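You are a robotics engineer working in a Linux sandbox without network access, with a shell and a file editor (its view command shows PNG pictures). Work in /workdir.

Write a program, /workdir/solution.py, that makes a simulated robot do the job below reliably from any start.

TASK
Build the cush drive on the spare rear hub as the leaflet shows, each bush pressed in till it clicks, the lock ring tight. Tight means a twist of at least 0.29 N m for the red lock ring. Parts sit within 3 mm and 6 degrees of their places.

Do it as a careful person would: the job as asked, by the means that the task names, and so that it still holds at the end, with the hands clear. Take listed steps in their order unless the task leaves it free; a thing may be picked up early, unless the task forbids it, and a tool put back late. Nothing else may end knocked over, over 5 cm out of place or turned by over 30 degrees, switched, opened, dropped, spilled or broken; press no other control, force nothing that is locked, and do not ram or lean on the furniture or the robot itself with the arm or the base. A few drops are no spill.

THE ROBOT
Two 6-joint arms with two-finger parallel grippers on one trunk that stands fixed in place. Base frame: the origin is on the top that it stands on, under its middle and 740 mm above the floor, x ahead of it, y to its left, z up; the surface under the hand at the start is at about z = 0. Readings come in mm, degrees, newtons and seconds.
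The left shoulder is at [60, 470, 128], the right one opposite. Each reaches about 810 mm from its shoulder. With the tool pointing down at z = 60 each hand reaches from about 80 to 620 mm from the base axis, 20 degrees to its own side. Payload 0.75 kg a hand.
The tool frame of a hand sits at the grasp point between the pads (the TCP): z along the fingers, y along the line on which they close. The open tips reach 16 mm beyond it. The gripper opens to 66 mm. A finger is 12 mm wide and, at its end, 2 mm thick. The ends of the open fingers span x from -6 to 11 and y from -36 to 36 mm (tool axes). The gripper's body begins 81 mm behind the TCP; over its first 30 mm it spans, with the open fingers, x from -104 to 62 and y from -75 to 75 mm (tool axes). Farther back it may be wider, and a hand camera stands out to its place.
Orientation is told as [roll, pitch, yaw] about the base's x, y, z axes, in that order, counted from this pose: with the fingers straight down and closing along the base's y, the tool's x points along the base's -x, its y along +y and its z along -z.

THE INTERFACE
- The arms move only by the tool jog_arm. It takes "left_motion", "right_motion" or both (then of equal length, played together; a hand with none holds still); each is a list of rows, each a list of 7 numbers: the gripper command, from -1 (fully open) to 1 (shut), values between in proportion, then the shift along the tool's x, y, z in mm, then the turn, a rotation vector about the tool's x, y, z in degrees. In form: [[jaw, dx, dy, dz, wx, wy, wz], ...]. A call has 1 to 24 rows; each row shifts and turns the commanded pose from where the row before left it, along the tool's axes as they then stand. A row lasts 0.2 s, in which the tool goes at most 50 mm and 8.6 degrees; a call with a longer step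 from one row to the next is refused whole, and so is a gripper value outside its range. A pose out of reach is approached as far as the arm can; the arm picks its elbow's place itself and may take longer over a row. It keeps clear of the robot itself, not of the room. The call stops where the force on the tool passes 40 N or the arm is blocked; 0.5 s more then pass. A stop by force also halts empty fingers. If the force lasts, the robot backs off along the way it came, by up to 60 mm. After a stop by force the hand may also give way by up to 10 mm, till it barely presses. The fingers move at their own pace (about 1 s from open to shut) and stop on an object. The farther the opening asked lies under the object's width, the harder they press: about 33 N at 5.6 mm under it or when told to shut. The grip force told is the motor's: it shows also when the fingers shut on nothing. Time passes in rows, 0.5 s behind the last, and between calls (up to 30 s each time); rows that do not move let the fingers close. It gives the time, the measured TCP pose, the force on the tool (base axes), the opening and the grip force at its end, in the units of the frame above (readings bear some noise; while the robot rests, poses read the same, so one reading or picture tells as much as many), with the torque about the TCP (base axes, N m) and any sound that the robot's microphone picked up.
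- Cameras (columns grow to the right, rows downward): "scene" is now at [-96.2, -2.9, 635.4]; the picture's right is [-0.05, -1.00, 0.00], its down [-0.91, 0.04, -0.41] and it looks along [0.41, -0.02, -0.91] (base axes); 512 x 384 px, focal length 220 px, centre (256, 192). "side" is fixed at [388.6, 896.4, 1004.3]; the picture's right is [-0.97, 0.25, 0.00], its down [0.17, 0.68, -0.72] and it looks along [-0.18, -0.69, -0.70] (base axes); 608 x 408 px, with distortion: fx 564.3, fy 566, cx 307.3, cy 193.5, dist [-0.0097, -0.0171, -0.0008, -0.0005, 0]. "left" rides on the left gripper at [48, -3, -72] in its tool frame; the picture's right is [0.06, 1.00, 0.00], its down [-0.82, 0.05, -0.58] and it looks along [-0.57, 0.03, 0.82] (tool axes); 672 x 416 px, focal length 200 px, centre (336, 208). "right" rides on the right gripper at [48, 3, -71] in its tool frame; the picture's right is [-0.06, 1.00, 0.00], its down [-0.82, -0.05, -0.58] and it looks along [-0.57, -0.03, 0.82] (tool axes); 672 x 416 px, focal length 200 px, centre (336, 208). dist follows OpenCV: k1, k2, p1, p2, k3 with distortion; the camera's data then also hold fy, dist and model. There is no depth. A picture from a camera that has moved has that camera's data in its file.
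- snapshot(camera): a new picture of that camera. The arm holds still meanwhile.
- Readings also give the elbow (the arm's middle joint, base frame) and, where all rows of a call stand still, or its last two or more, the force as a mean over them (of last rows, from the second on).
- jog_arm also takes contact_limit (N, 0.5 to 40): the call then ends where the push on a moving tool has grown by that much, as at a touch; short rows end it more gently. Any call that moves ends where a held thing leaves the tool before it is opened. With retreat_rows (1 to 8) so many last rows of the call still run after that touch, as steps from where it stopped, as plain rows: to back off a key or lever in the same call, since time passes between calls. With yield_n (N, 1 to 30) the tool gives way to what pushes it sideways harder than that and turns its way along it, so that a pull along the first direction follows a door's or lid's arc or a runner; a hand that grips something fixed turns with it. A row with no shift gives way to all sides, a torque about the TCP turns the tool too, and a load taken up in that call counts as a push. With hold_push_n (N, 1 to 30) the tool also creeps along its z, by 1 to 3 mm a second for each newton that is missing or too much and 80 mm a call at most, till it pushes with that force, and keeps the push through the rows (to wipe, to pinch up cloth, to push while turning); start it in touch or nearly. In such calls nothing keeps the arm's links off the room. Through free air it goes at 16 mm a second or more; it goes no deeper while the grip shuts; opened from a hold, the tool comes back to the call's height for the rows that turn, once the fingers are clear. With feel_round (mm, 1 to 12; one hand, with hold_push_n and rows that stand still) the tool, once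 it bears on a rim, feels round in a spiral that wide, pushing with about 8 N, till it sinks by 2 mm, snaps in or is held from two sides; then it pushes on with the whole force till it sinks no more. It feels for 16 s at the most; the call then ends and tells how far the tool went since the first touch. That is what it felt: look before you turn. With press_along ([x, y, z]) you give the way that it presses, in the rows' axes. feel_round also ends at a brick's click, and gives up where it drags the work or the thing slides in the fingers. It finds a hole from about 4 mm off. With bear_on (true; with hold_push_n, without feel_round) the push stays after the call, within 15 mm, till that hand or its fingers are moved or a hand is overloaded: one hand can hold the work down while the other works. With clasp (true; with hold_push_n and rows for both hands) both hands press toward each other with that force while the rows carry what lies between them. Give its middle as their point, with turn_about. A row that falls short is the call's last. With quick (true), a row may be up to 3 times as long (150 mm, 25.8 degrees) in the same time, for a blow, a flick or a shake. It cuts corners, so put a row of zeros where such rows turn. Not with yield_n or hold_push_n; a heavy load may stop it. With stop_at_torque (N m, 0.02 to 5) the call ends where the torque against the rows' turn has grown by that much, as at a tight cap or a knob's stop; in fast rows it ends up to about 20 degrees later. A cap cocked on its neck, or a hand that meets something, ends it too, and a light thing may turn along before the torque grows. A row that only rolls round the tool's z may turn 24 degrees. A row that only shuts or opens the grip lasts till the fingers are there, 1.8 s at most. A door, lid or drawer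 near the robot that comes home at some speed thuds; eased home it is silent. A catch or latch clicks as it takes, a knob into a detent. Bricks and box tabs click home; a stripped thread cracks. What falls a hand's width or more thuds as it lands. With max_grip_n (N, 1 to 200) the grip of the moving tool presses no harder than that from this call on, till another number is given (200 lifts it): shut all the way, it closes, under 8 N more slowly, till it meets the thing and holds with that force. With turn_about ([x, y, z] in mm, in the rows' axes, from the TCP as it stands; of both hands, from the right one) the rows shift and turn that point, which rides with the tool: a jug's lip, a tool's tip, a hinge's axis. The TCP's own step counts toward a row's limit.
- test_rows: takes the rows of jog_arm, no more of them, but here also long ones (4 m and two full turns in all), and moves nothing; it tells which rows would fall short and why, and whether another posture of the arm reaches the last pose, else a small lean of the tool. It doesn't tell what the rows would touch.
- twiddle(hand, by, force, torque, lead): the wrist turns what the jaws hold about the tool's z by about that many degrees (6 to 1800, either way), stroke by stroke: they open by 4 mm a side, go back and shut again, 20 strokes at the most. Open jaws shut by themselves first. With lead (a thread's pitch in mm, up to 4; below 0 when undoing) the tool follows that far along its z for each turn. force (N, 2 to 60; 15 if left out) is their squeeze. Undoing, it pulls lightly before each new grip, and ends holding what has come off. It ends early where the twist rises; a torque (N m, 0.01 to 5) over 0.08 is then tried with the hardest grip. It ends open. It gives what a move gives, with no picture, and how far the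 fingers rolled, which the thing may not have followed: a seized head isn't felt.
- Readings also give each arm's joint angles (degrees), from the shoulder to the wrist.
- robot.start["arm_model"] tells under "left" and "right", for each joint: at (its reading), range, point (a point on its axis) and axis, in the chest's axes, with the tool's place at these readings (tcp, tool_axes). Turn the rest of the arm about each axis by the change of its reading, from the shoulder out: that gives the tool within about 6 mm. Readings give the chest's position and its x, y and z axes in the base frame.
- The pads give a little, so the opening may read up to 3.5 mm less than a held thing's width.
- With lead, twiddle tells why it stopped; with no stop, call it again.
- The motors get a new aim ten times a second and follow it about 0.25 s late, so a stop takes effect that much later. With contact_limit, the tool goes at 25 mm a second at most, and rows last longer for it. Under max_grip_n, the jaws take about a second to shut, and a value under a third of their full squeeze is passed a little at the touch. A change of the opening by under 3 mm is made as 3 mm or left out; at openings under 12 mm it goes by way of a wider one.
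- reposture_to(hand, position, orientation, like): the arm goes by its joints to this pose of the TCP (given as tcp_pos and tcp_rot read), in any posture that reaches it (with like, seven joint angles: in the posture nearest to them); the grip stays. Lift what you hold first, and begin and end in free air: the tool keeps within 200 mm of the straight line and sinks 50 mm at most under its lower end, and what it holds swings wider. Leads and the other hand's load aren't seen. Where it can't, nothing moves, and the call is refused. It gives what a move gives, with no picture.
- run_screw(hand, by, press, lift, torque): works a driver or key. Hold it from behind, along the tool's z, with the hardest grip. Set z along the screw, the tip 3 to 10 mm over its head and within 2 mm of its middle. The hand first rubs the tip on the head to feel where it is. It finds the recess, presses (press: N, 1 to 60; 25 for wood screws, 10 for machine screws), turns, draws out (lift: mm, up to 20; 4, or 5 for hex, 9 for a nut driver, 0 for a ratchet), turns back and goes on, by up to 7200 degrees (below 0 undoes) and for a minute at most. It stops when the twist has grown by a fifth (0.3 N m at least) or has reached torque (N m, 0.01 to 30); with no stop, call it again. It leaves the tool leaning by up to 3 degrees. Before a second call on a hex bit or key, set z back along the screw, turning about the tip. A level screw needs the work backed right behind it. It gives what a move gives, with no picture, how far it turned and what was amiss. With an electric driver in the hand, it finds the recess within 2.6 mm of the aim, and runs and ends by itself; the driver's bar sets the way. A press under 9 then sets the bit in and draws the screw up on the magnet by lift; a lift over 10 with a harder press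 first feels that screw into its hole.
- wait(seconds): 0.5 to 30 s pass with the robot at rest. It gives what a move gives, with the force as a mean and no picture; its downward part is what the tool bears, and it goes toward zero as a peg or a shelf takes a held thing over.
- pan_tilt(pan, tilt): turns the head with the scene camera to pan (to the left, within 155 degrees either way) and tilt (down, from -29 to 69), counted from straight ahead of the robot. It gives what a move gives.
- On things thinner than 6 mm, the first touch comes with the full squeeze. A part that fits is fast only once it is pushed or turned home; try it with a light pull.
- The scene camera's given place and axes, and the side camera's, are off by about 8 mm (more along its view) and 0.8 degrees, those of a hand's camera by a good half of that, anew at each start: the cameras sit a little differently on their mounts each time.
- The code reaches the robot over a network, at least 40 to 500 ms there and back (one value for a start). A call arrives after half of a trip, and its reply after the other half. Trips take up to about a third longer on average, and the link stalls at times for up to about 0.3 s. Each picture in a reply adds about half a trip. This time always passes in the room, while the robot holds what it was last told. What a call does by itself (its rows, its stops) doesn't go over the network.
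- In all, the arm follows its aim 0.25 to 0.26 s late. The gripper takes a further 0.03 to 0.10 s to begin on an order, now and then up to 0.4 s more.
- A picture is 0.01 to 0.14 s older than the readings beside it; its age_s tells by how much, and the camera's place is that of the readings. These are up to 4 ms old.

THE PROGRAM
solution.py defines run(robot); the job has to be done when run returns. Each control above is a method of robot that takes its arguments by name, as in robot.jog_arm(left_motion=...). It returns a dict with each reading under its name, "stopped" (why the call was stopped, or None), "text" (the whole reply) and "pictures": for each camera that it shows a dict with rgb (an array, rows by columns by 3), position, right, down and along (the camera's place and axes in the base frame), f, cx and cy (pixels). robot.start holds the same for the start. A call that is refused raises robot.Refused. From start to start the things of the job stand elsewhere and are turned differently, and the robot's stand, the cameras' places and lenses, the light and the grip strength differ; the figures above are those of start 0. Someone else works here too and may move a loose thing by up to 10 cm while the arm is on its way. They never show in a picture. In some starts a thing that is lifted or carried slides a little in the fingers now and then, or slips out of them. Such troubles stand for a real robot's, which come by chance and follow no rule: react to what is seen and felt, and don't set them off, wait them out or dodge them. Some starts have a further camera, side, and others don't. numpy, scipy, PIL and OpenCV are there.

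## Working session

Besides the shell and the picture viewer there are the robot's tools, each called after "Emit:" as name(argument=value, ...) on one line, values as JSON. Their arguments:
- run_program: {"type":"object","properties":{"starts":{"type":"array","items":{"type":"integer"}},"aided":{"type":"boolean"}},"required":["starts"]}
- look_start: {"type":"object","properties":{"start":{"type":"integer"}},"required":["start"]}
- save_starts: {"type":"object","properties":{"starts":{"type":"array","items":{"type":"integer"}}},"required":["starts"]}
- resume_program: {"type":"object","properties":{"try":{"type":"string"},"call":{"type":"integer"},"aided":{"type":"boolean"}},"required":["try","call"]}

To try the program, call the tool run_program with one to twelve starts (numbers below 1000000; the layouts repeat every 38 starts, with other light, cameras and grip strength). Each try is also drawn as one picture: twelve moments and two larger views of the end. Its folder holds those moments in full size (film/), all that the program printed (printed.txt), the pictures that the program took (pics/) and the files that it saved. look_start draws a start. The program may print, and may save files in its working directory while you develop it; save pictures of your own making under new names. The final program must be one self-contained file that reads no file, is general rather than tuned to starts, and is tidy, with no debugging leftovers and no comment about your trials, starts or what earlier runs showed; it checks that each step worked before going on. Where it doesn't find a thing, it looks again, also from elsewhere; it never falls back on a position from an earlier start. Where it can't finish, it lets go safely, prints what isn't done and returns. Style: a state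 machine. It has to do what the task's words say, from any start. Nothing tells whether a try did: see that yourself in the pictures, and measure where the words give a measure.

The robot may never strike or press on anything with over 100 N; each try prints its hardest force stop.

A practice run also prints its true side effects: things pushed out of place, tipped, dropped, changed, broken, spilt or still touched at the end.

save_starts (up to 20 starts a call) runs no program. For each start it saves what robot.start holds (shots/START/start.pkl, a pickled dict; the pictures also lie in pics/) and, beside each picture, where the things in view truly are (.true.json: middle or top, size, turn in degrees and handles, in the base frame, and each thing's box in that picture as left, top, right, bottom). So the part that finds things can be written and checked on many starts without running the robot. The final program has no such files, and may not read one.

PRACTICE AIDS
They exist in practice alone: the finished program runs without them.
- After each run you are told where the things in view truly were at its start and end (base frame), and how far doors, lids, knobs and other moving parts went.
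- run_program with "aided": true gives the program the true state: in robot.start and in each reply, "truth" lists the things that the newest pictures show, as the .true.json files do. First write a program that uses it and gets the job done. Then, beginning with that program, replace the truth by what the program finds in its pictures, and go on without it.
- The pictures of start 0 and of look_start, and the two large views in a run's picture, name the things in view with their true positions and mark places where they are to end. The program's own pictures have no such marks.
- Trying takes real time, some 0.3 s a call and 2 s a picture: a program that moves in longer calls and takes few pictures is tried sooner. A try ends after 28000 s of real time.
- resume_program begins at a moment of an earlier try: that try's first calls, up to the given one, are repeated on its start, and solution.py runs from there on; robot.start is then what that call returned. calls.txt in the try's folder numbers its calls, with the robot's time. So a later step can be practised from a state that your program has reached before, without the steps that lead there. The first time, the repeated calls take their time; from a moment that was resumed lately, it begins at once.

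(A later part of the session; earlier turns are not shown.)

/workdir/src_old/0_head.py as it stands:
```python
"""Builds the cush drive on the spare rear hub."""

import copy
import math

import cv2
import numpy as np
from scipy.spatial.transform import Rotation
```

View /workdir/pics/m.png

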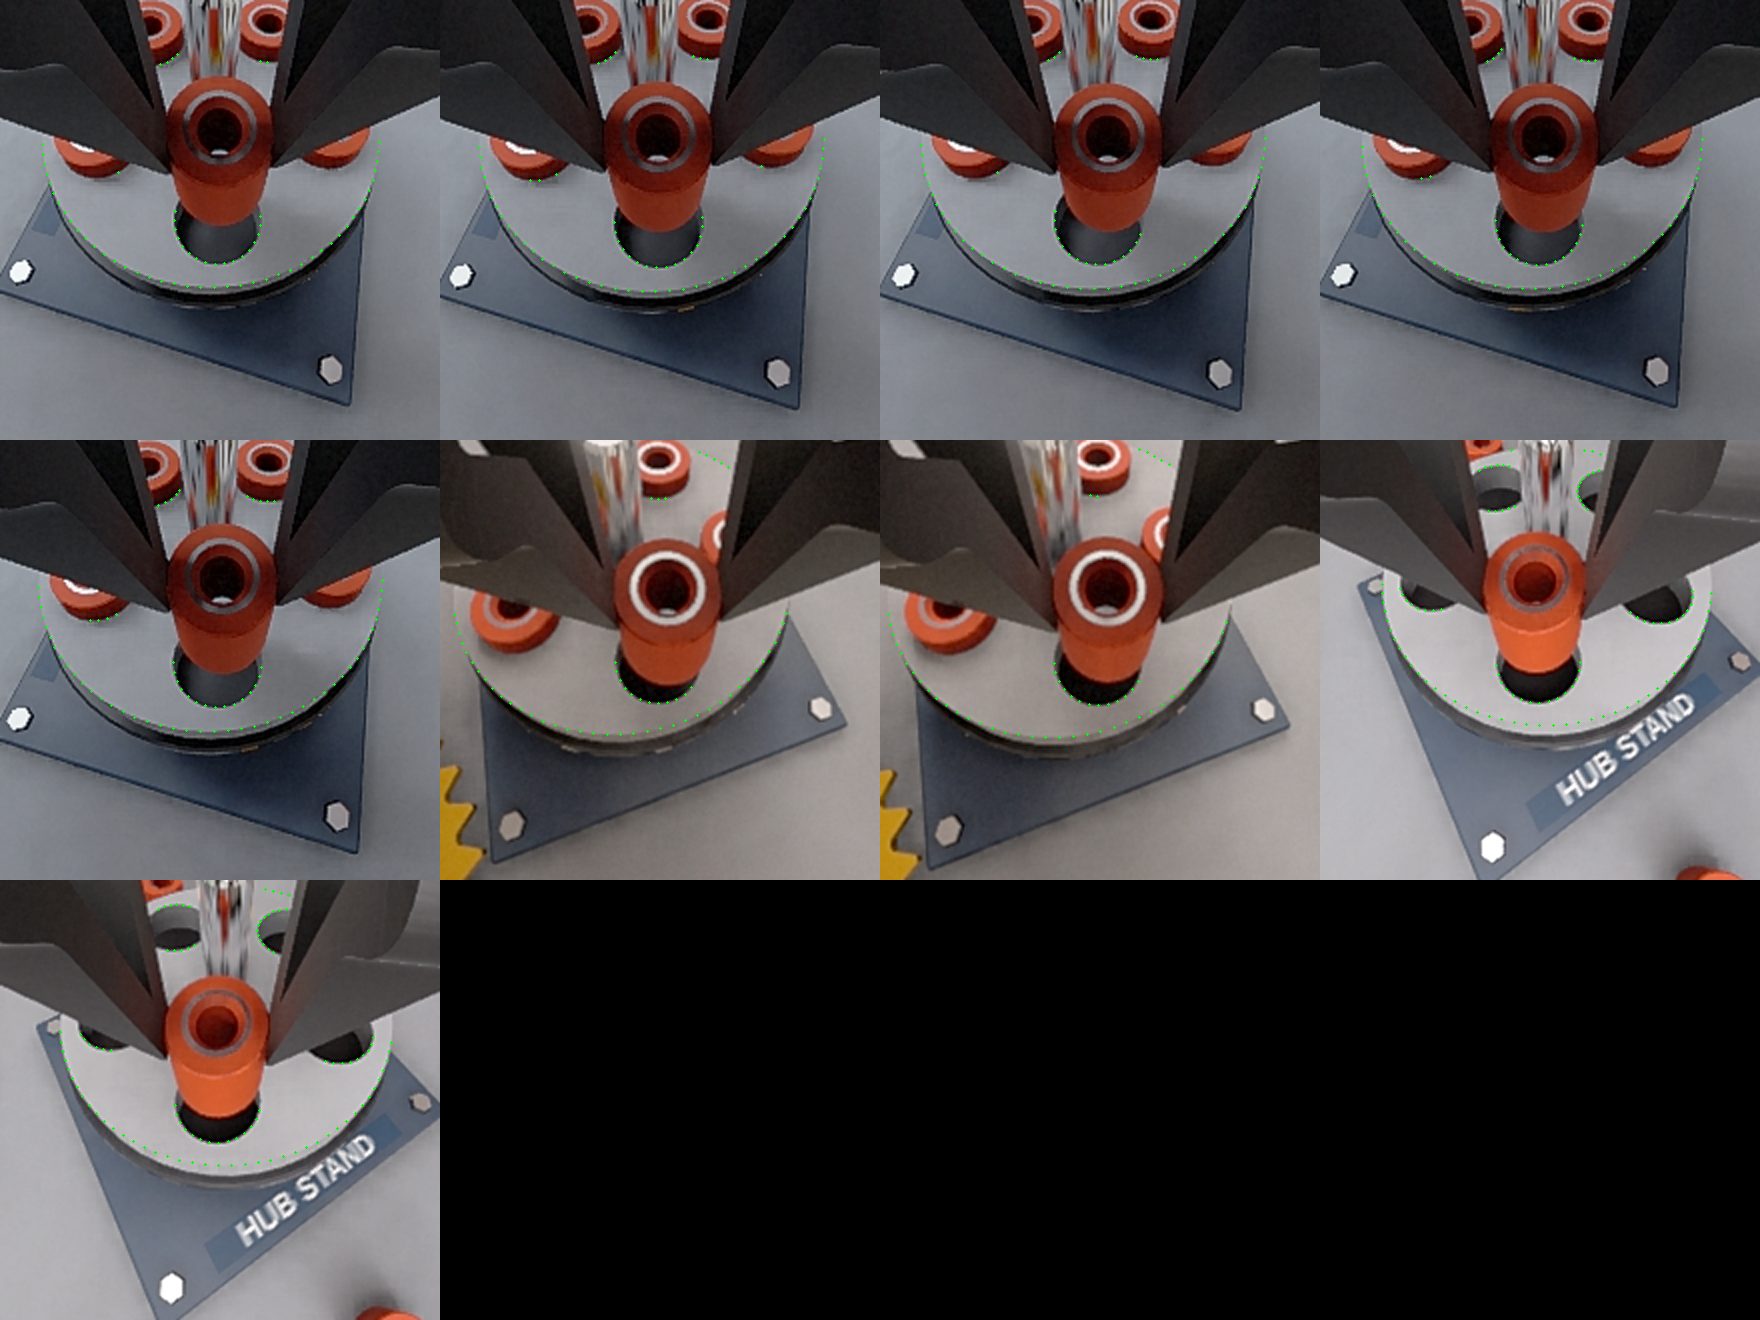

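```bash
cd /workdir && ls && wc -l src/* && cat build.sh && cat src/0_head.py src/a_geom.py src/b_vision.py
```

```text
build.sh
dev
ev
lg
lst.py
mont.py
pics
rm.py
runs
shots
solution.py
src
src_old
start0
    9 src/0_head.py
  167 src/a_geom.py
  289 src/b_vision.py
  247 src/b_x_parts.py
  251 src/c_arm.py
  170 src/d_room.py
   96 src/e_survey.py
  534 src/f_job.py
 1763 total
#!/bin/bash
# build.sh [dev|drop|final]: dev/sol.py always; solution.py in the given form
cd /workdir
python3 - "$1" <<'P'
import glob,sys,re
parts=[open(f).read().strip('\n') for f in sorted(glob.glob('src/*.py'))]
s='\n\n\n'.join(parts)+'\n'
open('dev/sol.py','w').write(s)
mode=sys.argv[1]
if mode=='final':
    open('solution.py','w').write(''.join(l for l in s.splitlines(True) if not l.rstrip().endswith('#DBG')))
elif mode:
    w=open('dev/wrap.py').read().replace('import sol\n','').replace('from rec import *\n','').replace("; sys.path.insert(0,'/workdir/dev')",'').replace('sol.LOG=log',"globals()['LOG']=log").replace('sol.','')
    x=open('dev/%s.py'%mode).read() if mode!='dev' else ''
    open('solution.py','w').write(s+open('dev/rec.py').read()+w+'def run(robot): go(robot)\n'+x)
P
"""Builds the cush drive on the spare rear hub."""

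import contextlib
import copy
import math

import cv2
import numpy as np
from scipy.spatial.transform import Rotation
# ---------------------------------------------------------------- geometry

DOWN = np.diag([-1.0, 1.0, -1.0])
UP = np.array([0.0, 0.0, 1.0])


def rot(vector):
    """Rotation matrix of a rotation vector in degrees."""
    return cv2.Rodrigues(np.radians(np.asarray(vector, float)))[0]


def rotvec(matrix):
    return Rotation.from_matrix(matrix[:3, :3]).as_rotvec(degrees=True)


def rot_y(angle):
    c, s = math.cos(math.radians(angle)), math.sin(math.radians(angle))
    return np.array([[c, 0, s], [0, 1, 0], [-s, 0, c]])


def rot_z(angle):
    c, s = math.cos(math.radians(angle)), math.sin(math.radians(angle))
    return np.array([[c, -s, 0], [s, c, 0], [0, 0, 1]])


def pose(position=(0, 0, 0), rotation=None):
    out = np.eye(4)
    out[:3, 3] = position
    if rotation is not None:
        out[:3, :3] = rotation
    return out


def spin(angle):
    return pose(rotation=rot_z(angle))


def small_pose(change):
    """Pose of a shift (first three numbers) and a rotation vector (last three)."""
    return pose(change[:3], rot(change[3:]))


def inverse(frame):
    return pose(-frame[:3, :3].T @ frame[:3, 3], frame[:3, :3].T)


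def apply(frame, points):
    return np.asarray(points, float) @ frame[:3, :3].T + frame[:3, 3]


def shifted(frame, shift):
    return pose(frame[:3, 3] + shift, frame[:3, :3])


def raised(frame, height):
    return shifted(frame, UP * height)


def at_height(frame, height):
    return raised(frame, height - frame[2, 3])


def heading(vector):
    return math.degrees(math.atan2(vector[1], vector[0]))


def toward(angle):
    return np.array([math.cos(math.radians(angle)), math.sin(math.radians(angle)), 0.0])


def wrap(angle, period=360.0):
    return (angle + period / 2) % period - period / 2


def flat_distance(a, b):
    return math.hypot(a[0] - b[0], a[1] - b[1])


def lean(frame):
    """Angle between a frame's z axis and the vertical."""
    return math.degrees(math.acos(np.clip(frame[2, 2], -1, 1)))


def upright(frame):
    return pose(frame[:3, 3], rot_z(heading(frame[:, 0])))


def turned_about(frame, point, rotation):
    """The frame turned about a point; both are given in the frame itself."""
    return frame @ pose(point, rotation) @ pose(-np.asarray(point, float))


def angle_between(first, second):
    return float(np.linalg.norm(rotvec(inverse(first) @ second)))


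def alike(first, second, distance, angle):
    return np.linalg.norm(first[:3, 3] - second[:3, 3]) < distance and angle_between(first, second) < angle


def hand_pose(position, yaw, tilt=0.0):
    """Fingers down, the camera facing `yaw`, the fingers swung that way by `tilt`."""
    return pose(position, rot_z(yaw) @ rot_y(-tilt) @ DOWN)


# ---------------------------------------------------------------- arm kinematics

SIGN = {"left": -1, "right": 1}
UPPER_ARM = np.array([59.55, 0.0, 300.0])
FOREARM = 300.0
WRIST_TO_TCP = 199.8
WRIST_REACH = 593.0
JOINT_LOW = np.array([-170, -95, 35, -80, 20, -168])
JOINT_HIGH = np.array([170, 66, 172, 80, 120, 168])


def shoulder(side):
    return np.array([60.0, -470.0 * SIGN[side], 128.0])


def forward(side, q):
    sign = SIGN[side]
    turn = rot_z(sign * q[0]) @ rot_y(q[1])
    place = shoulder(side) + turn @ UPPER_ARM
    turn = turn @ rot_y(q[2])
    place = place + turn[:, 2] * FOREARM
    turn = turn @ rot_z(sign * q[3]) @ rot_y(q[4]) @ rot_z(sign * q[5])
    return pose(place + turn[:, 2] * WRIST_TO_TCP, turn)


def joints(side, tool):
    """Elbow-up joint angles of a tool pose; the arm stays stretched for poses beyond it."""
    sign = SIGN[side]
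    wrist = tool[:3, 3] - tool[:3, 2] * WRIST_TO_TCP - shoulder(side)
    upper = math.hypot(UPPER_ARM[0], UPPER_ARM[2])
    crank = math.atan2(UPPER_ARM[0], UPPER_ARM[2])
    bend = math.acos(max(-1.0, min(1.0, (wrist @ wrist - upper ** 2 - FOREARM ** 2) / (2 * upper * FOREARM))))
    lift = (math.atan2(math.hypot(wrist[0], wrist[1]), wrist[2]) - crank
            - math.atan2(FOREARM * math.sin(bend), upper + FOREARM * math.cos(bend)))
    swing, lift, elbow = heading(wrist), math.degrees(lift), math.degrees(bend + crank)
    rest = (rot_z(swing) @ rot_y(lift + elbow)).T @ tool[:3, :3]
    roll = math.degrees(math.atan2(rest[1, 2], rest[0, 2]))
    pitch = math.degrees(math.acos(max(-1.0, min(1.0, rest[2, 2]))))
    twist = math.degrees(math.atan2(rest[2, 1], -rest[2, 0]))
    return np.array([sign * swing, lift, elbow, sign * roll, pitch, sign * twist])


def within_reach(side, tool):
    """The pose, leaning outward about its TCP as far as the arm needs to get there."""
    axis = np.cross(toward(heading(tool[:3, 3] - shoulder(side))), UP)
    for angle in np.arange(0, 50, 0.5):
        turn = rot(axis * angle) @ tool[:3, :3]
        if np.linalg.norm(tool[:3, 3] - turn[:, 2] * WRIST_TO_TCP - shoulder(side)) < WRIST_REACH:
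            break
    return pose(tool[:3, 3], turn)


def read_pose(reply, side):
    turn = Rotation.from_euler("xyz", reply[side + "_tcp_rot"], degrees=True).as_matrix()
    return pose(reply[side + "_tcp_pos"], turn @ DOWN)


def joint_lag(q):
    """How far the motors' aim leads each joint while its angle falls (first) and rises (second)."""
    stretch = 306 * math.sin(math.radians(q[1] + 11.2)) + FOREARM * math.sin(math.radians(q[1] + q[2]))
    return (np.array([-0.17, -max(0.4, 0.005 * stretch - 0.43), -0.6, -0.18, -0.2, -0.2]),
            np.array([0.17, 0.6, 0.2, 0.18, 0.3, 0.2]))
# ---------------------------------------------------------------- pictures

class View:
    """A picture with its camera's pose. What lies in `hidden` pixels or below `floor` counts as not seen."""

    def __init__(self, picture, frame=None):
        self.rgb = np.ascontiguousarray(picture["rgb"][..., :3])
        self.focal = picture["f"]
        self.centre = np.array([picture["cx"], picture["cy"]]) - 0.5
        self.frame = self.told_frame(picture) if frame is None else frame
        self.hidden, self.floor = np.zeros(self.rgb.shape[:2], bool), -math.inf
        self.colour = without_cast(cv2.GaussianBlur(self.rgb.astype(np.float32), (0, 0), 0.7))
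        self.grey = self.colour.mean(axis=2)

    @staticmethod
    def told_frame(picture):
        axes = np.array([picture["right"], picture["down"], picture["along"]], float).T
        return pose(picture["position"], Rotation.from_matrix(axes).as_matrix())

    @property
    def eye(self):
        return self.frame[:3, 3]

    def project(self, points):
        local = (np.asarray(points, float) - self.eye) @ self.frame[:3, :3]
        return local[..., :2] / np.maximum(local[..., 2:], 1e-3) * self.focal + self.centre

    def on_level(self, pixels, height):
        pixels = np.asarray(pixels, float)
        rays = np.concatenate([(pixels - self.centre) / self.focal, np.ones(pixels.shape[:-1] + (1,))], -1)
        rays = rays @ self.frame[:3, :3].T
        return self.eye + rays * ((height - self.eye[2]) / np.minimum(rays[..., 2:], -1e-6))

    def hide(self, points):
        """Marks what lies behind a polygon as not seen."""
        corners = np.clip(np.rint(self.project(points)), -9000, 9000).astype(np.int32)
        self.hidden = self.hidden | (cv2.fillPoly(np.zeros(self.hidden.shape, np.uint8), [corners], 1) > 0)

    def hide_solid(self, points):
        """Marks what lies behind the convex hull of some points as not seen."""
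        points = points[(points - self.eye) @ self.frame[:3, 2] > 5]
        if len(points) > 2:
            self.hide(points[cv2.convexHull(self.project(points).astype(np.float32), returnPoints=False).ravel()])

    def shows(self, pixels, border=2):
        rows, columns = self.hidden.shape
        inside = ((pixels[..., 0] >= border) & (pixels[..., 0] < columns - 1 - border)
                  & (pixels[..., 1] >= border) & (pixels[..., 1] < rows - 1 - border))
        return inside & ~nearest(self.hidden, pixels)

    def from_above(self, image, low, high, height, step):
        """The image laid onto a level plane; rows run along x and columns along y."""
        x, y = np.meshgrid(np.arange(low[0], high[0], step), np.arange(low[1], high[1], step), indexing="ij")
        return sample(image, self.project(np.stack([x, y, np.full(x.shape, float(height))], -1)))


def without_cast(colour):
    """The picture with its greyish things made grey."""
    some = colour[::6, ::6].reshape(-1, 3)
    low, high = some.min(axis=1), some.max(axis=1)
    greys = some[(low > 0.65 * high) & (high > 45) & (high < 245)]
    return colour / np.median(greys / greys.mean(axis=1, keepdims=True), axis=0) if len(greys) > 100 else colour


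def nearest(image, pixels):
    columns = np.clip(np.rint(pixels[..., 0]), 0, image.shape[1] - 1).astype(int)
    rows = np.clip(np.rint(pixels[..., 1]), 0, image.shape[0] - 1).astype(int)
    return image[rows, columns]


def sample(image, pixels):
    grid = np.clip(pixels, -1e4, 1e4).astype(np.float32)
    flat = grid.reshape(grid.shape[0], -1, 2)
    values = cv2.remap(image, flat, None, cv2.INTER_LINEAR, borderMode=cv2.BORDER_REPLICATE)
    return values.reshape(pixels.shape[:-1] + image.shape[2:])


class Edges:
    """Points on a model's edges, each with the edge's direction and the way across it.

    `rise` is +1 where the image should brighten across the edge, -1 where it should darken
    and 0 where it may do either. `layer` picks the image in which the edge is sought.
    """

    def __init__(self, points, along, across, rise, layer=0):
        self.points = np.asarray(points, float).reshape(-1, 3)
        count = len(self.points)
        self.along = np.broadcast_to(along, (count, 3)).astype(float)
        self.across = np.broadcast_to(across, (count, 3)).astype(float)
        self.rise = np.broadcast_to(rise, count).astype(float)
        self.layer = np.broadcast_to(layer, count).astype(int)

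    def fields(self):
        return self.points, self.along, self.across, self.rise, self.layer

    def __add__(self, other):
        return Edges(*[np.concatenate(pair) for pair in zip(self.fields(), other.fields())])

    def __getitem__(self, keep):
        return Edges(*[field[keep] for field in self.fields()])

    def __len__(self):
        return len(self.points)


def arc(centre, radius, count, rise, layer=0, start=0.0, span=360.0):
    angles = np.radians(start + (np.arange(count) + 0.5) * span / count)
    outward = np.stack([np.cos(angles), np.sin(angles), 0 * angles], 1)
    return Edges(np.asarray(centre, float) + radius * outward, np.cross(UP, outward), outward, rise, layer)


def rims(centre, radius, heights, count=16):
    """Points on circles round an upright axis, one circle for each height."""
    return np.array([arc((*centre[:2], height), radius, count, 0).points for height in heights])


def stroke(start, end, across, count, rise, layer=0):
    start, end = np.asarray(start, float), np.asarray(end, float)
    shares = (np.arange(count)[:, None] + 0.5) / count
    return Edges(start + shares * (end - start), (end - start) / np.linalg.norm(end - start), across, rise, layer)


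def joined(pieces):
    return Edges(*[np.concatenate(field) for field in zip(*[piece.fields() for piece in pieces])])


def edge_pixels(view, frame, edges):
    """Where the edge points fall in the picture, with the unit directions along and across."""
    pixels = view.project(apply(frame, edges.points))
    along = view.project(apply(frame, edges.points + 0.05 * edges.along)) - pixels
    along /= np.maximum(np.linalg.norm(along, axis=1, keepdims=True), 1e-9)
    across = np.stack([along[:, 1], -along[:, 0]], 1)
    outward = view.project(apply(frame, edges.points + 0.05 * edges.across)) - pixels
    return pixels, along, across * np.where((outward * across).sum(1) < 0, -1, 1)[:, None]


def seek_edges(layers, edges, pixels, along, across, reach):
    """Offset and contrast of the strongest fitting edge within `reach` pixels of each point."""
    steps = np.arange(-reach - 1, reach + 1.01, 0.25)
    lines = pixels[:, None, None] + steps[:, None, None] * across[:, None, None] \
        + np.array([-0.8, 0, 0.8])[:, None] * along[:, None, None]
    profiles = np.zeros((len(edges), len(steps)))
    for index in np.unique(edges.layer):
        mine = edges.layer == index
        profiles[mine] = sample(layers[index], lines[mine]).mean(axis=2)
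    slopes = profiles[:, 6:] - profiles[:, :-6]
    slopes = np.where(edges.rise[:, None] == 0, np.abs(slopes), slopes * edges.rise[:, None])
    places = steps[3:-3]
    best = (slopes * (1 - 0.35 * (places / (reach + 0.5)) ** 2)).argmax(axis=1)
    rows = np.arange(len(best))
    for _ in range(3):
        best = np.clip(best, 1, len(places) - 2)
        best = best + np.stack([slopes[rows, best + k] for k in (-1, 0, 1)]).argmax(axis=0) - 1
    at_end = (best == 0) | (best == len(places) - 1)
    best = np.clip(best, 1, len(places) - 2)
    before, peak, after = (slopes[rows, best + k] for k in (-1, 0, 1))
    fine = np.clip(0.5 * (before - after) / np.minimum(before - 2 * peak + after, -1e-9), -1, 1)
    return places[best] + 0.25 * fine, np.where(at_end, 0, peak)


class Fit:
    """A fitted pose, the share of its visible edge points that match, and its information matrix."""

    def __init__(self, frame, share, count, information):
        self.frame, self.share, self.count, self.information = frame, share, count, information


def fit_model(view, layers, outline, frame, spread, reaches, contrast=6.0):
    """Pulls a model's edges onto those of the picture.

    `outline` gives the edges seen from an eye in the model's frame. `spread` tells by how many
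    mm and degrees, in the model's axes, the pose may stray from `frame`.
    """
    start, stiffness = frame, 1 / np.asarray(spread, float) ** 2
    share, count, information = 0.0, 0, np.zeros((6, 6))
    for reach in reaches:
        edges = outline(apply(inverse(frame), view.eye))
        points = apply(frame, edges.points)
        edges = edges[view.shows(view.project(points)) & (points[:, 2] > view.floor)]
        if len(edges) < 8:
            return Fit(frame, 0.0, 0, information)
        pixels, along, across = edge_pixels(view, frame, edges)
        offsets, strength = seek_edges(layers, edges, pixels, along, across, reach)
        slopes = np.stack([((view.project(apply(frame @ small_pose(0.01 * unit), edges.points)) - pixels)
                            * across).sum(1) / 0.01 for unit in np.eye(6)], 1)
        trust = np.clip(strength / contrast - 0.6, 0, 1)
        away = inverse(start) @ frame
        away = np.concatenate([away[:3, 3], rotvec(away)])
        step = np.zeros(6)
        for scale in np.geomspace(reach, max(0.35, reach / 8), 6):
            weights = trust / (1 + ((offsets - slopes @ step) / scale) ** 2) ** 2 / 0.5 ** 2
            information = slopes.T @ (slopes * weights[:, None])
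            step = np.linalg.solve(information + np.diag(stiffness), slopes.T @ (weights * offsets) - stiffness * away)
        frame = frame @ small_pose(step)
        count = int(((np.abs(offsets - slopes @ step) < 0.7) & (strength > contrast)).sum())
        share = count / len(edges)
    return Fit(frame, share, count, information)


def slide_model(view, layers, outline, frames, shifts, gap=2.0, cap=25.0):
    """The best of some poses, each tried at many shifts, by the contrast across the model's edges."""
    best_score, best_frame = -np.inf, frames[0]
    for frame in frames:
        edges = outline(apply(inverse(frame), view.eye))
        edges = edges[::max(1, len(edges) // 110)]
        across = edge_pixels(view, frame, edges)[2] * gap
        pixels = view.project(apply(frame, edges.points)[None] + shifts[:, None])
        steps = np.zeros(pixels.shape[:2])
        for index in np.unique(edges.layer):
            mine = edges.layer == index
            steps[:, mine] = (nearest(layers[index], pixels[:, mine] + across[mine])
                              - nearest(layers[index], pixels[:, mine] - across[mine]))
        steps = np.where(edges.rise == 0, np.abs(steps), steps * edges.rise)
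        scores = (np.clip(steps, -cap, cap) * view.shows(pixels)).mean(axis=1)
        if scores.max() > best_score:
            best_score, best_frame = scores.max(), shifted(frame, shifts[scores.argmax()])
    return best_frame, best_score


def grid(reach, step, heights=(0,)):
    line = np.arange(-reach, reach + step / 2, step)
    return np.stack(np.meshgrid(line, line, heights), -1).reshape(-1, 3).astype(float)


# ---------------------------------------------------------------- the hub

HUB_TOP = 77.0
HUB_RADIUS = 68.0
PITCH_RADIUS = 46.0
POCKET_RADIUS = 15.1
AXLE_RADIUS = 8.5
AXLE_TOP = 142.5
HUB_MATCH = 0.6
LEAFLET_HALF_WIDTH = 210.0
LEAFLET_SLOPE = 0.3


def five_places(radius=PITCH_RADIUS, height=0.0, turn=0.0):
    return np.array([radius * toward(72 * k + turn) + UP * height for k in range(5)])


HUB_EDGES = joined([arc((0, 0, 0), HUB_RADIUS, 100, -1)] + [arc(p, POCKET_RADIUS, 30, 1) for p in five_places()])


def spot_hub(view):
    """The hub's face in a wide view, and how well it matches."""
    step, half, low = 2.0, 76, np.array([50.0, -350.0])
    level = view.from_above(view.grey, low, (600, 350), HUB_TOP, step)
    x, y = np.meshgrid(*[np.arange(-half, half + 1, step)] * 2, indexing="ij")
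    mask = (np.hypot(x, y) < HUB_RADIUS + 6).astype(np.float32)
    best = (-1.0, None)
    for turn in range(-36, 36, 4):
        face = np.hypot(x, y) < HUB_RADIUS
        for pocket in five_places(turn=turn):
            face &= np.hypot(x - pocket[0], y - pocket[1]) > POCKET_RADIUS
        pattern = cv2.GaussianBlur(face.astype(np.float32), (0, 0), 1)
        scores = np.nan_to_num(cv2.matchTemplate(level, pattern, cv2.TM_CCOEFF_NORMED, mask=mask), posinf=0, neginf=0)
        if scores.max() > best[0]:
            place = low + half + step * np.array(np.unravel_index(scores.argmax(), scores.shape))
            best = (float(scores.max()), pose([*place, HUB_TOP], rot_z(turn)))
    return best[1], best[0]


def fit_hub(view, guess, doubt):
    """The empty hub's pose in a hand picture, from a guess that may be `doubt` mm off."""
    layers, outline = [view.grey], lambda eye: HUB_EDGES
    if doubt > 4:
        turns = [guess @ spin(turn) for turn in (-8, -4, 0, 4, 8)]
        guess = slide_model(view, layers, outline, turns, grid(doubt, 3, (-16, -8, 0, 8, 16)), gap=3)[0]
    return fit_model(view, layers, outline, guess, [30, 30, 30, 10, 10, 10], (7, 5, 4, 3, 2, 2), contrast=8)


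def aim_at_hub(view, hub):
    """Turns a wide view's camera so that the hub, if it shows empty, lies where it is known to be."""
    seen, match = spot_hub(view)
    if match < HUB_MATCH or flat_distance(seen[:3, 3], hub[:3, 3]) > 40:
        return np.eye(3)
    rays = [(frame[:3, 3] - view.eye) @ view.frame[:3, :3] for frame in (seen, hub)]
    return rot(np.degrees(np.cross(*rays) / np.linalg.norm(rays[0]) / np.linalg.norm(rays[1])))


def spot_leaflet(view, hub):
    """The middle of the foot of the leaflet's bright face; its x axis points into the leaflet."""
    half, up = LEAFLET_HALF_WIDTH, np.array([LEAFLET_SLOPE, 0, 1]) * 60
    foot = joined([stroke((0, -half, 0), (0, half, 0), (1, 0, 0), 70, 1)]
                  + [stroke((0, y, 0), up + (0, y, 0), (0, -y / half, 0), 8, 1) for y in (-half, half)])
    frames = [at_height(hub, 0) @ spin(turn) for turn in range(-12, 13, 2)]
    shifts = np.array([(x, y, 0.0) for x in range(160, 320, 3) for y in range(-180, 181, 6)])
    return slide_model(view, [view.grey], lambda eye: foot, frames, shifts, gap=1.5, cap=50)[0]
```

```bash
cd /workdir && cat src/b_x_parts.py
```

```text
# ---------------------------------------------------------------- the parts
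# A part's frame lies in the middle of its underside, z up. Edges point out of the material.

FINGER_TIP = 16.0
PAD_MIDDLE = 2.0
FALLEN = 42.0


def silhouette(edges, eye, bottom, top):
    """The outline of a prism: its lower edge where the wall faces the eye, else its upper one."""
    facing = ((eye - edges.points) * edges.across).sum(axis=1) > 0
    points = np.column_stack([edges.points[:, :2], np.where(facing, bottom, top)])
    return Edges(points, *edges.fields()[1:])


def hole(centre, radius, count, start=0.0, span=360.0):
    edges = arc(centre, radius, count, -1, 0, start, span)
    edges.across = -edges.across
    return edges


def carried(frame, edges):
    turn = frame[:3, :3].T
    return Edges(apply(frame, edges.points), edges.along @ turn, edges.across @ turn, edges.rise, edges.layer)


def fivefold(edges):
    return joined([carried(spin(72 * k), edges) for k in range(5)])


def sight_radius(points, eye, height):
    """How far from the axis the lines of sight to some points pass a given height."""
    crossing = eye + (points - eye) * ((height - eye[2]) / (points[:, 2:] - eye[2]))
    return np.hypot(crossing[:, 0], crossing[:, 1])


class Kind:
    """A kind of part: how it looks, how it is held and how it goes on.

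    `core` holds points within its material and `halo` points just beside it. `hover`, `catches`
    and `seat` are heights of its underside: over the hub, where it may be held up, and at home.
    """

    period = hues = None
    opening = release = 48.0
    force, squash, foot, chamfer, least_score, contrast = 20.0, 1.0, 0.0, 0.0, 0.6, 6.0
    hover, catches = AXLE_TOP + 9, (AXLE_TOP,)
    held_spread, leans = (2, 0.7, 0.3, 0.7, 3, 1e-3), (0, 12, 24)

    def __init__(self, name, radius, height, tint, **handling):
        self.name, self.radius, self.height, self.tint = name, radius, height, np.float32(tint)
        self.steps = [(radius + 0.5, height)]
        vars(self).update(handling)

    def layers(self, view):
        return [view.colour @ self.tint]

    def lifted_outline(self, eye):
        return self.outline(eye)

    def grip(self, yaw, tilt):
        """The tool's pose in the part's frame when the fingertips hold its upper edge."""
        tips = self.height - self.depth + 6 * abs(math.sin(math.radians(tilt)))
        return hand_pose(UP * (tips + 3), yaw, tilt) @ pose([-PAD_MIDDLE, 0, 3 - FINGER_TIP])

    def grips(self, frame):
        """Yields sets of grips on a part that lies at `frame`, each with its cost, the cheapest first."""
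        for tilt in (0, 10, -10, 18, -18, 26, -26):
            yield 0.5 * abs(tilt), [self.grip(yaw, tilt) for yaw in range(0, 360, 15)]

    def view_cost(self, tool, seat):
        return 0.0


class Tube(Kind):
    leans = (0, 22, 45, 68, 90)

    def __init__(self, name, radius, height, tint, bore, **handling):
        super().__init__(name, radius, height, tint, **handling)
        self.bore, self.width = bore, 2 * radius
        self.core = np.concatenate(rims((0, 0), (radius + bore) / 2, (0.4 * height, height - 1), 12))
        self.halo = rims((0, 0), radius + 7, (0, height), 12)

    def outline(self, eye):
        return self.outer_outline(eye) + self.inner_outline(eye)

    def outer_outline(self, eye):
        pieces = []
        for height, radius, way in ((0, self.radius, -1), (self.height, self.radius - self.chamfer, 1)):
            rim = arc((0, 0, height), radius, 48, -1)
            wall_shows = ((eye - rim.points) * rim.across).sum(axis=1) > 0
            rim.across += way * UP
            pieces.append(rim[wall_shows != ((eye[2] - height) * way > 0)])
        half = math.degrees(math.acos(min(1.0, self.radius / max(math.hypot(eye[0], eye[1]), 1e-6))))
        if half > 25:
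            for outward in (toward(heading(eye) + half), toward(heading(eye) - half)):
                foot = outward * self.radius
                pieces.append(stroke(foot, foot + UP * self.height, outward, int(self.height / 5), -1))
        return joined(pieces)

    def inner_outline(self, eye):
        edges = silhouette(hole((0, 0, 0), self.bore, 32), eye, 0, self.height)
        widest = np.maximum(*[sight_radius(edges.points, eye, height) for height in (0, self.height)])
        return edges[widest < self.bore + 0.01]

    def grips(self, frame):
        if lean(frame) < FALLEN:
            yield from super().grips(frame)
            return
        pads = pose([-PAD_MIDDLE, 0, 4 - FINGER_TIP])
        for cost, tilt in enumerate((35, 45, 55, 62, 70)):
            yield 4.0 * cost, [hand_pose(UP * self.height * share, yaw, way * tilt) @ pads
                               for share in (0.5, 0.7) for yaw in (0, 180) for way in (-1, 1)]


class Bush(Tube):
    def inner_outline(self, eye):
        """The edges of the steel sleeve in its upper end."""
        end = UP * (self.height + 0.45)
        edges = hole(end, self.bore, 24) + arc(end, 8.0, 16, -1)
        return edges[:None if eye[2] - end[2] > 0.35 * math.hypot(*eye[:2]) else 0]

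    def view_cost(self, tool, seat):
        """A pocket's x axis points away from the axle, which should not stand before the camera."""
        return 2 * (1 - tool[:2, 0] @ seat[:2, 0])


class Collar(Tube):
    def outline(self, eye):
        """While it stands, its bore is darker than its end."""
        return self.outer_outline(eye) + arc((0, 0, self.height), self.bore, 14, -1, 0, heading(eye) + 110, 140)

    def lifted_outline(self, eye):
        return super().outline(eye)


class Flange(Kind):
    period = 72
    PLATE_TOP, BOSS_EDGE, BOSS_RADIUS = 24.5, 45.5, 22.1
    STAR = fivefold(joined([arc((PITCH_RADIUS, 0, 0), 13.6, 14, -1, 0, -80, 160), arc((0, 0, 0), 34, 3, -1, 0, 29, 14),
                            stroke((31, 16, 0), (46, 13.6, 0), (0.15, 1, 0), 5, -1),
                            stroke((31, -16, 0), (46, -13.6, 0), (0.15, -1, 0), 5, -1)]))
    width, held_spread = 2 * BOSS_RADIUS, (2, 1, 0.5, 2, 3, 2)
    core, halo = rims((0, 0), 4, [BOSS_EDGE], 6)[0], rims((0, 0), 15, [BOSS_EDGE], 12)

    def outline(self, eye):
        star = silhouette(self.STAR, eye, self.PLATE_TOP, self.PLATE_TOP)
        star = star[sight_radius(star.points, eye, self.BOSS_EDGE) > self.BOSS_RADIUS + 1]
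        return star + arc((0, 0, self.BOSS_EDGE), self.BOSS_RADIUS, 30, 0) + hole((0, 0, self.BOSS_EDGE), 8.8, 16)


class Sprocket(Kind):
    period = 72
    SLOT_RADIUS, SLOT_HALF_WIDTH, SLOT_HALF_ANGLE = 73.9, 12.3, 16.8
    HOLES = hole((0, 0, 0), 22.5, 40) + fivefold(hole((PITCH_RADIUS, 0, 0), 5.1, 12))
    SLOTS = fivefold(joined([
        arc((0, 0, 0), SLOT_RADIUS - SLOT_HALF_WIDTH, 10, -1, 0, 36 - SLOT_HALF_ANGLE, 2 * SLOT_HALF_ANGLE),
        hole((0, 0, 0), SLOT_RADIUS + SLOT_HALF_WIDTH, 12, 36 - SLOT_HALF_ANGLE, 2 * SLOT_HALF_ANGLE),
        hole(SLOT_RADIUS * toward(36 + SLOT_HALF_ANGLE), SLOT_HALF_WIDTH, 10, 36 + SLOT_HALF_ANGLE, 180),
        hole(SLOT_RADIUS * toward(36 - SLOT_HALF_ANGLE), SLOT_HALF_WIDTH, 10, 216 - SLOT_HALF_ANGLE, 180)]))
    width, held_spread = 29.0, (3, 3, 3, 6, 6, 3)
    core = np.concatenate([rims((0, 0), 94, [6], 24)[0], rims((0, 0), 32, [6], 8)[0]])
    halo = np.concatenate([rims((0, 0), 112, [6], 24), rims((0, 0), 12, [6], 8)], axis=1)

    def outline(self, eye):
        holes = silhouette(self.HOLES, eye, 0, self.height - 0.4)
        return holes[holes.points[:, 2] > 0] + silhouette(self.SLOTS, eye, 0.4, self.height - 0.4)

    def grips(self, frame):
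        for cost, depth in ((0.0, self.depth), (20.0, self.height - 0.2)):
            spoke = hand_pose([self.SLOT_RADIUS, 0, self.height - depth], 0) @ pose([-PAD_MIDDLE, 0, -FINGER_TIP])
            yield cost, [spin(turn) @ spoke for turn in range(0, 360, 72)]


GREY = np.full(3, 1 / 3)
BUSH = Bush("orange bush", 14.6, 27.0, (1, 0, -1), 9.85, hues=(4, 24), depth=8.0, force=200.0, opening=46.0, release=38.0,
            squash=0.88, chamfer=0.27, contrast=12.0, hover=104.0, seat=62.0)
SPACER = Tube("blue spacer", 15.6, 11.0, (-1, 0, 1), 9.3, hues=(195, 235), depth=8.0, release=37.0, seat=HUB_TOP)
FLANGE = Flange("drive flange", 59.6, 47.0, GREY, darkness=(0.95, 0.7), least_score=0.45, depth=13.0, force=200.0,
                opening=62.0, release=56.0, catches=(127.0, 89.0), seat=72.5, steps=[(60, 31), (23, 47)])
SPROCKET = Sprocket("sprocket", 104.0, 6.0, (0.5, 0.5, -1), hues=(34, 56), foot=20.0, depth=12.0, force=200.0,
                    opening=40.0, release=34.0, catches=(119.5, 103.5), seat=97.5)
RING = Tube("red lock ring", 28.6, 14.0, (1, -1, 0), 22.8, hues=(-14, 5), depth=10.0, opening=66.0, release=66.0,
            catches=(119.5,), seat=108.5)
COLLAR = Collar("black collar", 13.3, 20.0, -GREY, 9.2, darkness=(0.72, 0.5), least_score=0.72, depth=10.0, opening=44.0,
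                release=38.0, seat=119.5)
BUSH_END = Bush("end of a seated bush", BUSH.radius, BUSH.seat + BUSH.height - HUB_TOP, BUSH.tint, BUSH.bore,
                chamfer=BUSH.chamfer)


def fit_part(view, kind, guess, spread, reaches=(5, 3, 2, 2)):
    spread = [*spread[:5], spread[5] if kind.period else 1e-3]
    return fit_model(view, kind.layers(view), kind.outline, guess, spread, reaches, kind.contrast)


def at_rest(kind, frame):
    """A fitted frame, put upright if it nearly is; that of a leaning tube gets a level y axis."""
    if lean(frame) < 4.5:
        return upright(frame)
    return frame if kind.period else pose(frame[:3, 3], rot_z(heading(frame[:, 2])) @ rot_y(lean(frame)))


def find_near(view, kind, guess, doubt):
    """A part that lies as guessed, but up to `doubt` mm to the side."""
    frames = [guess @ spin(turn) for turn in (range(-36, 36, 4) if kind.period else [0])]
    guess = slide_model(view, kind.layers(view), kind.outline, frames, grid(doubt, 2))[0]
    fit = fit_part(view, kind, guess, [6, 6, 6, 5, 5, 5] if lean(guess) > 1 else [10, 10, 1.5, 0.4, 0.4, 5])
    fit.frame = at_rest(kind, fit.frame)
    return fit


def find_tumbled(view, kind, middle):
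    """A part that may lie in any way, with its middle somewhere near a point."""
    layers, sight = kind.layers(view), (middle - view.eye) / np.linalg.norm(middle - view.eye)
    shifts = np.concatenate([grid(27, 3) + depth * sight for depth in (-14, 0, 14)])
    frames = [pose(middle, rot_z(way) @ rot_y(angle) @ rot_z(turn)) @ pose(-UP * kind.height / 2)
              for angle in kind.leans for way in range(0, 360, max(15, 60 - angle) if angle else 360)
              for turn in range(0, kind.period or 1, 8)]
    guesses = sorted((slide_model(view, layers, kind.outline, [frame], shifts, 2.5) for frame in frames),
                     key=lambda guess: -guess[1])
    fits = [fit_part(view, kind, frame, [12, 12, 12, 15, 15, 8], (6, 4, 3, 2, 2)) for frame, _ in guesses[:14]]
    fit = max(fits, key=lambda fit: fit.count * fit.share)
    fit.frame = at_rest(kind, fit.frame)
    return fit


def fit_held(view, kind, hold, spread, squash):
    """A part between the fingers. Its frame is given in the tool's; `spread` counts at the pads."""
    pads = pose([PAD_MIDDLE, 0, FINGER_TIP - 4], (hold @ spin(heading(hold[1]) - 90))[:3, :3])
    in_pads = inverse(pads) @ hold
    squeezed = np.diag([1, squash, 1, 1]) @ in_pads

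    def outline(eye):
        return carried(squeezed, kind.lifted_outline(apply(np.linalg.inv(squeezed), eye)))

    fit = fit_model(view, kind.layers(view), outline, view.tool @ pads, spread, (8, 5, 3, 2, 2), kind.contrast)
    fit.frame = inverse(view.tool) @ fit.frame @ in_pads
    return fit


def find_held(view, kind, hold):
    """A held part that may have slid or swung between the pads."""
    pads, spread = pose([PAD_MIDDLE, 0, FINGER_TIP - 4]), np.maximum(kind.held_spread, (4, 0, 3, 0, 8, 0))
    guesses = [pads @ small_pose([0, 0, slide, 0, swing, 0]) @ inverse(pads) @ hold
               for slide in (0, 4) for swing in (0, -10, 10, -20, 20, -30, 30)]
    fits = [fit_held(view, kind, guess, spread, squash) for guess in guesses for squash in {kind.squash, 1.0}]
    return max(fits, key=lambda fit: fit.count)
```

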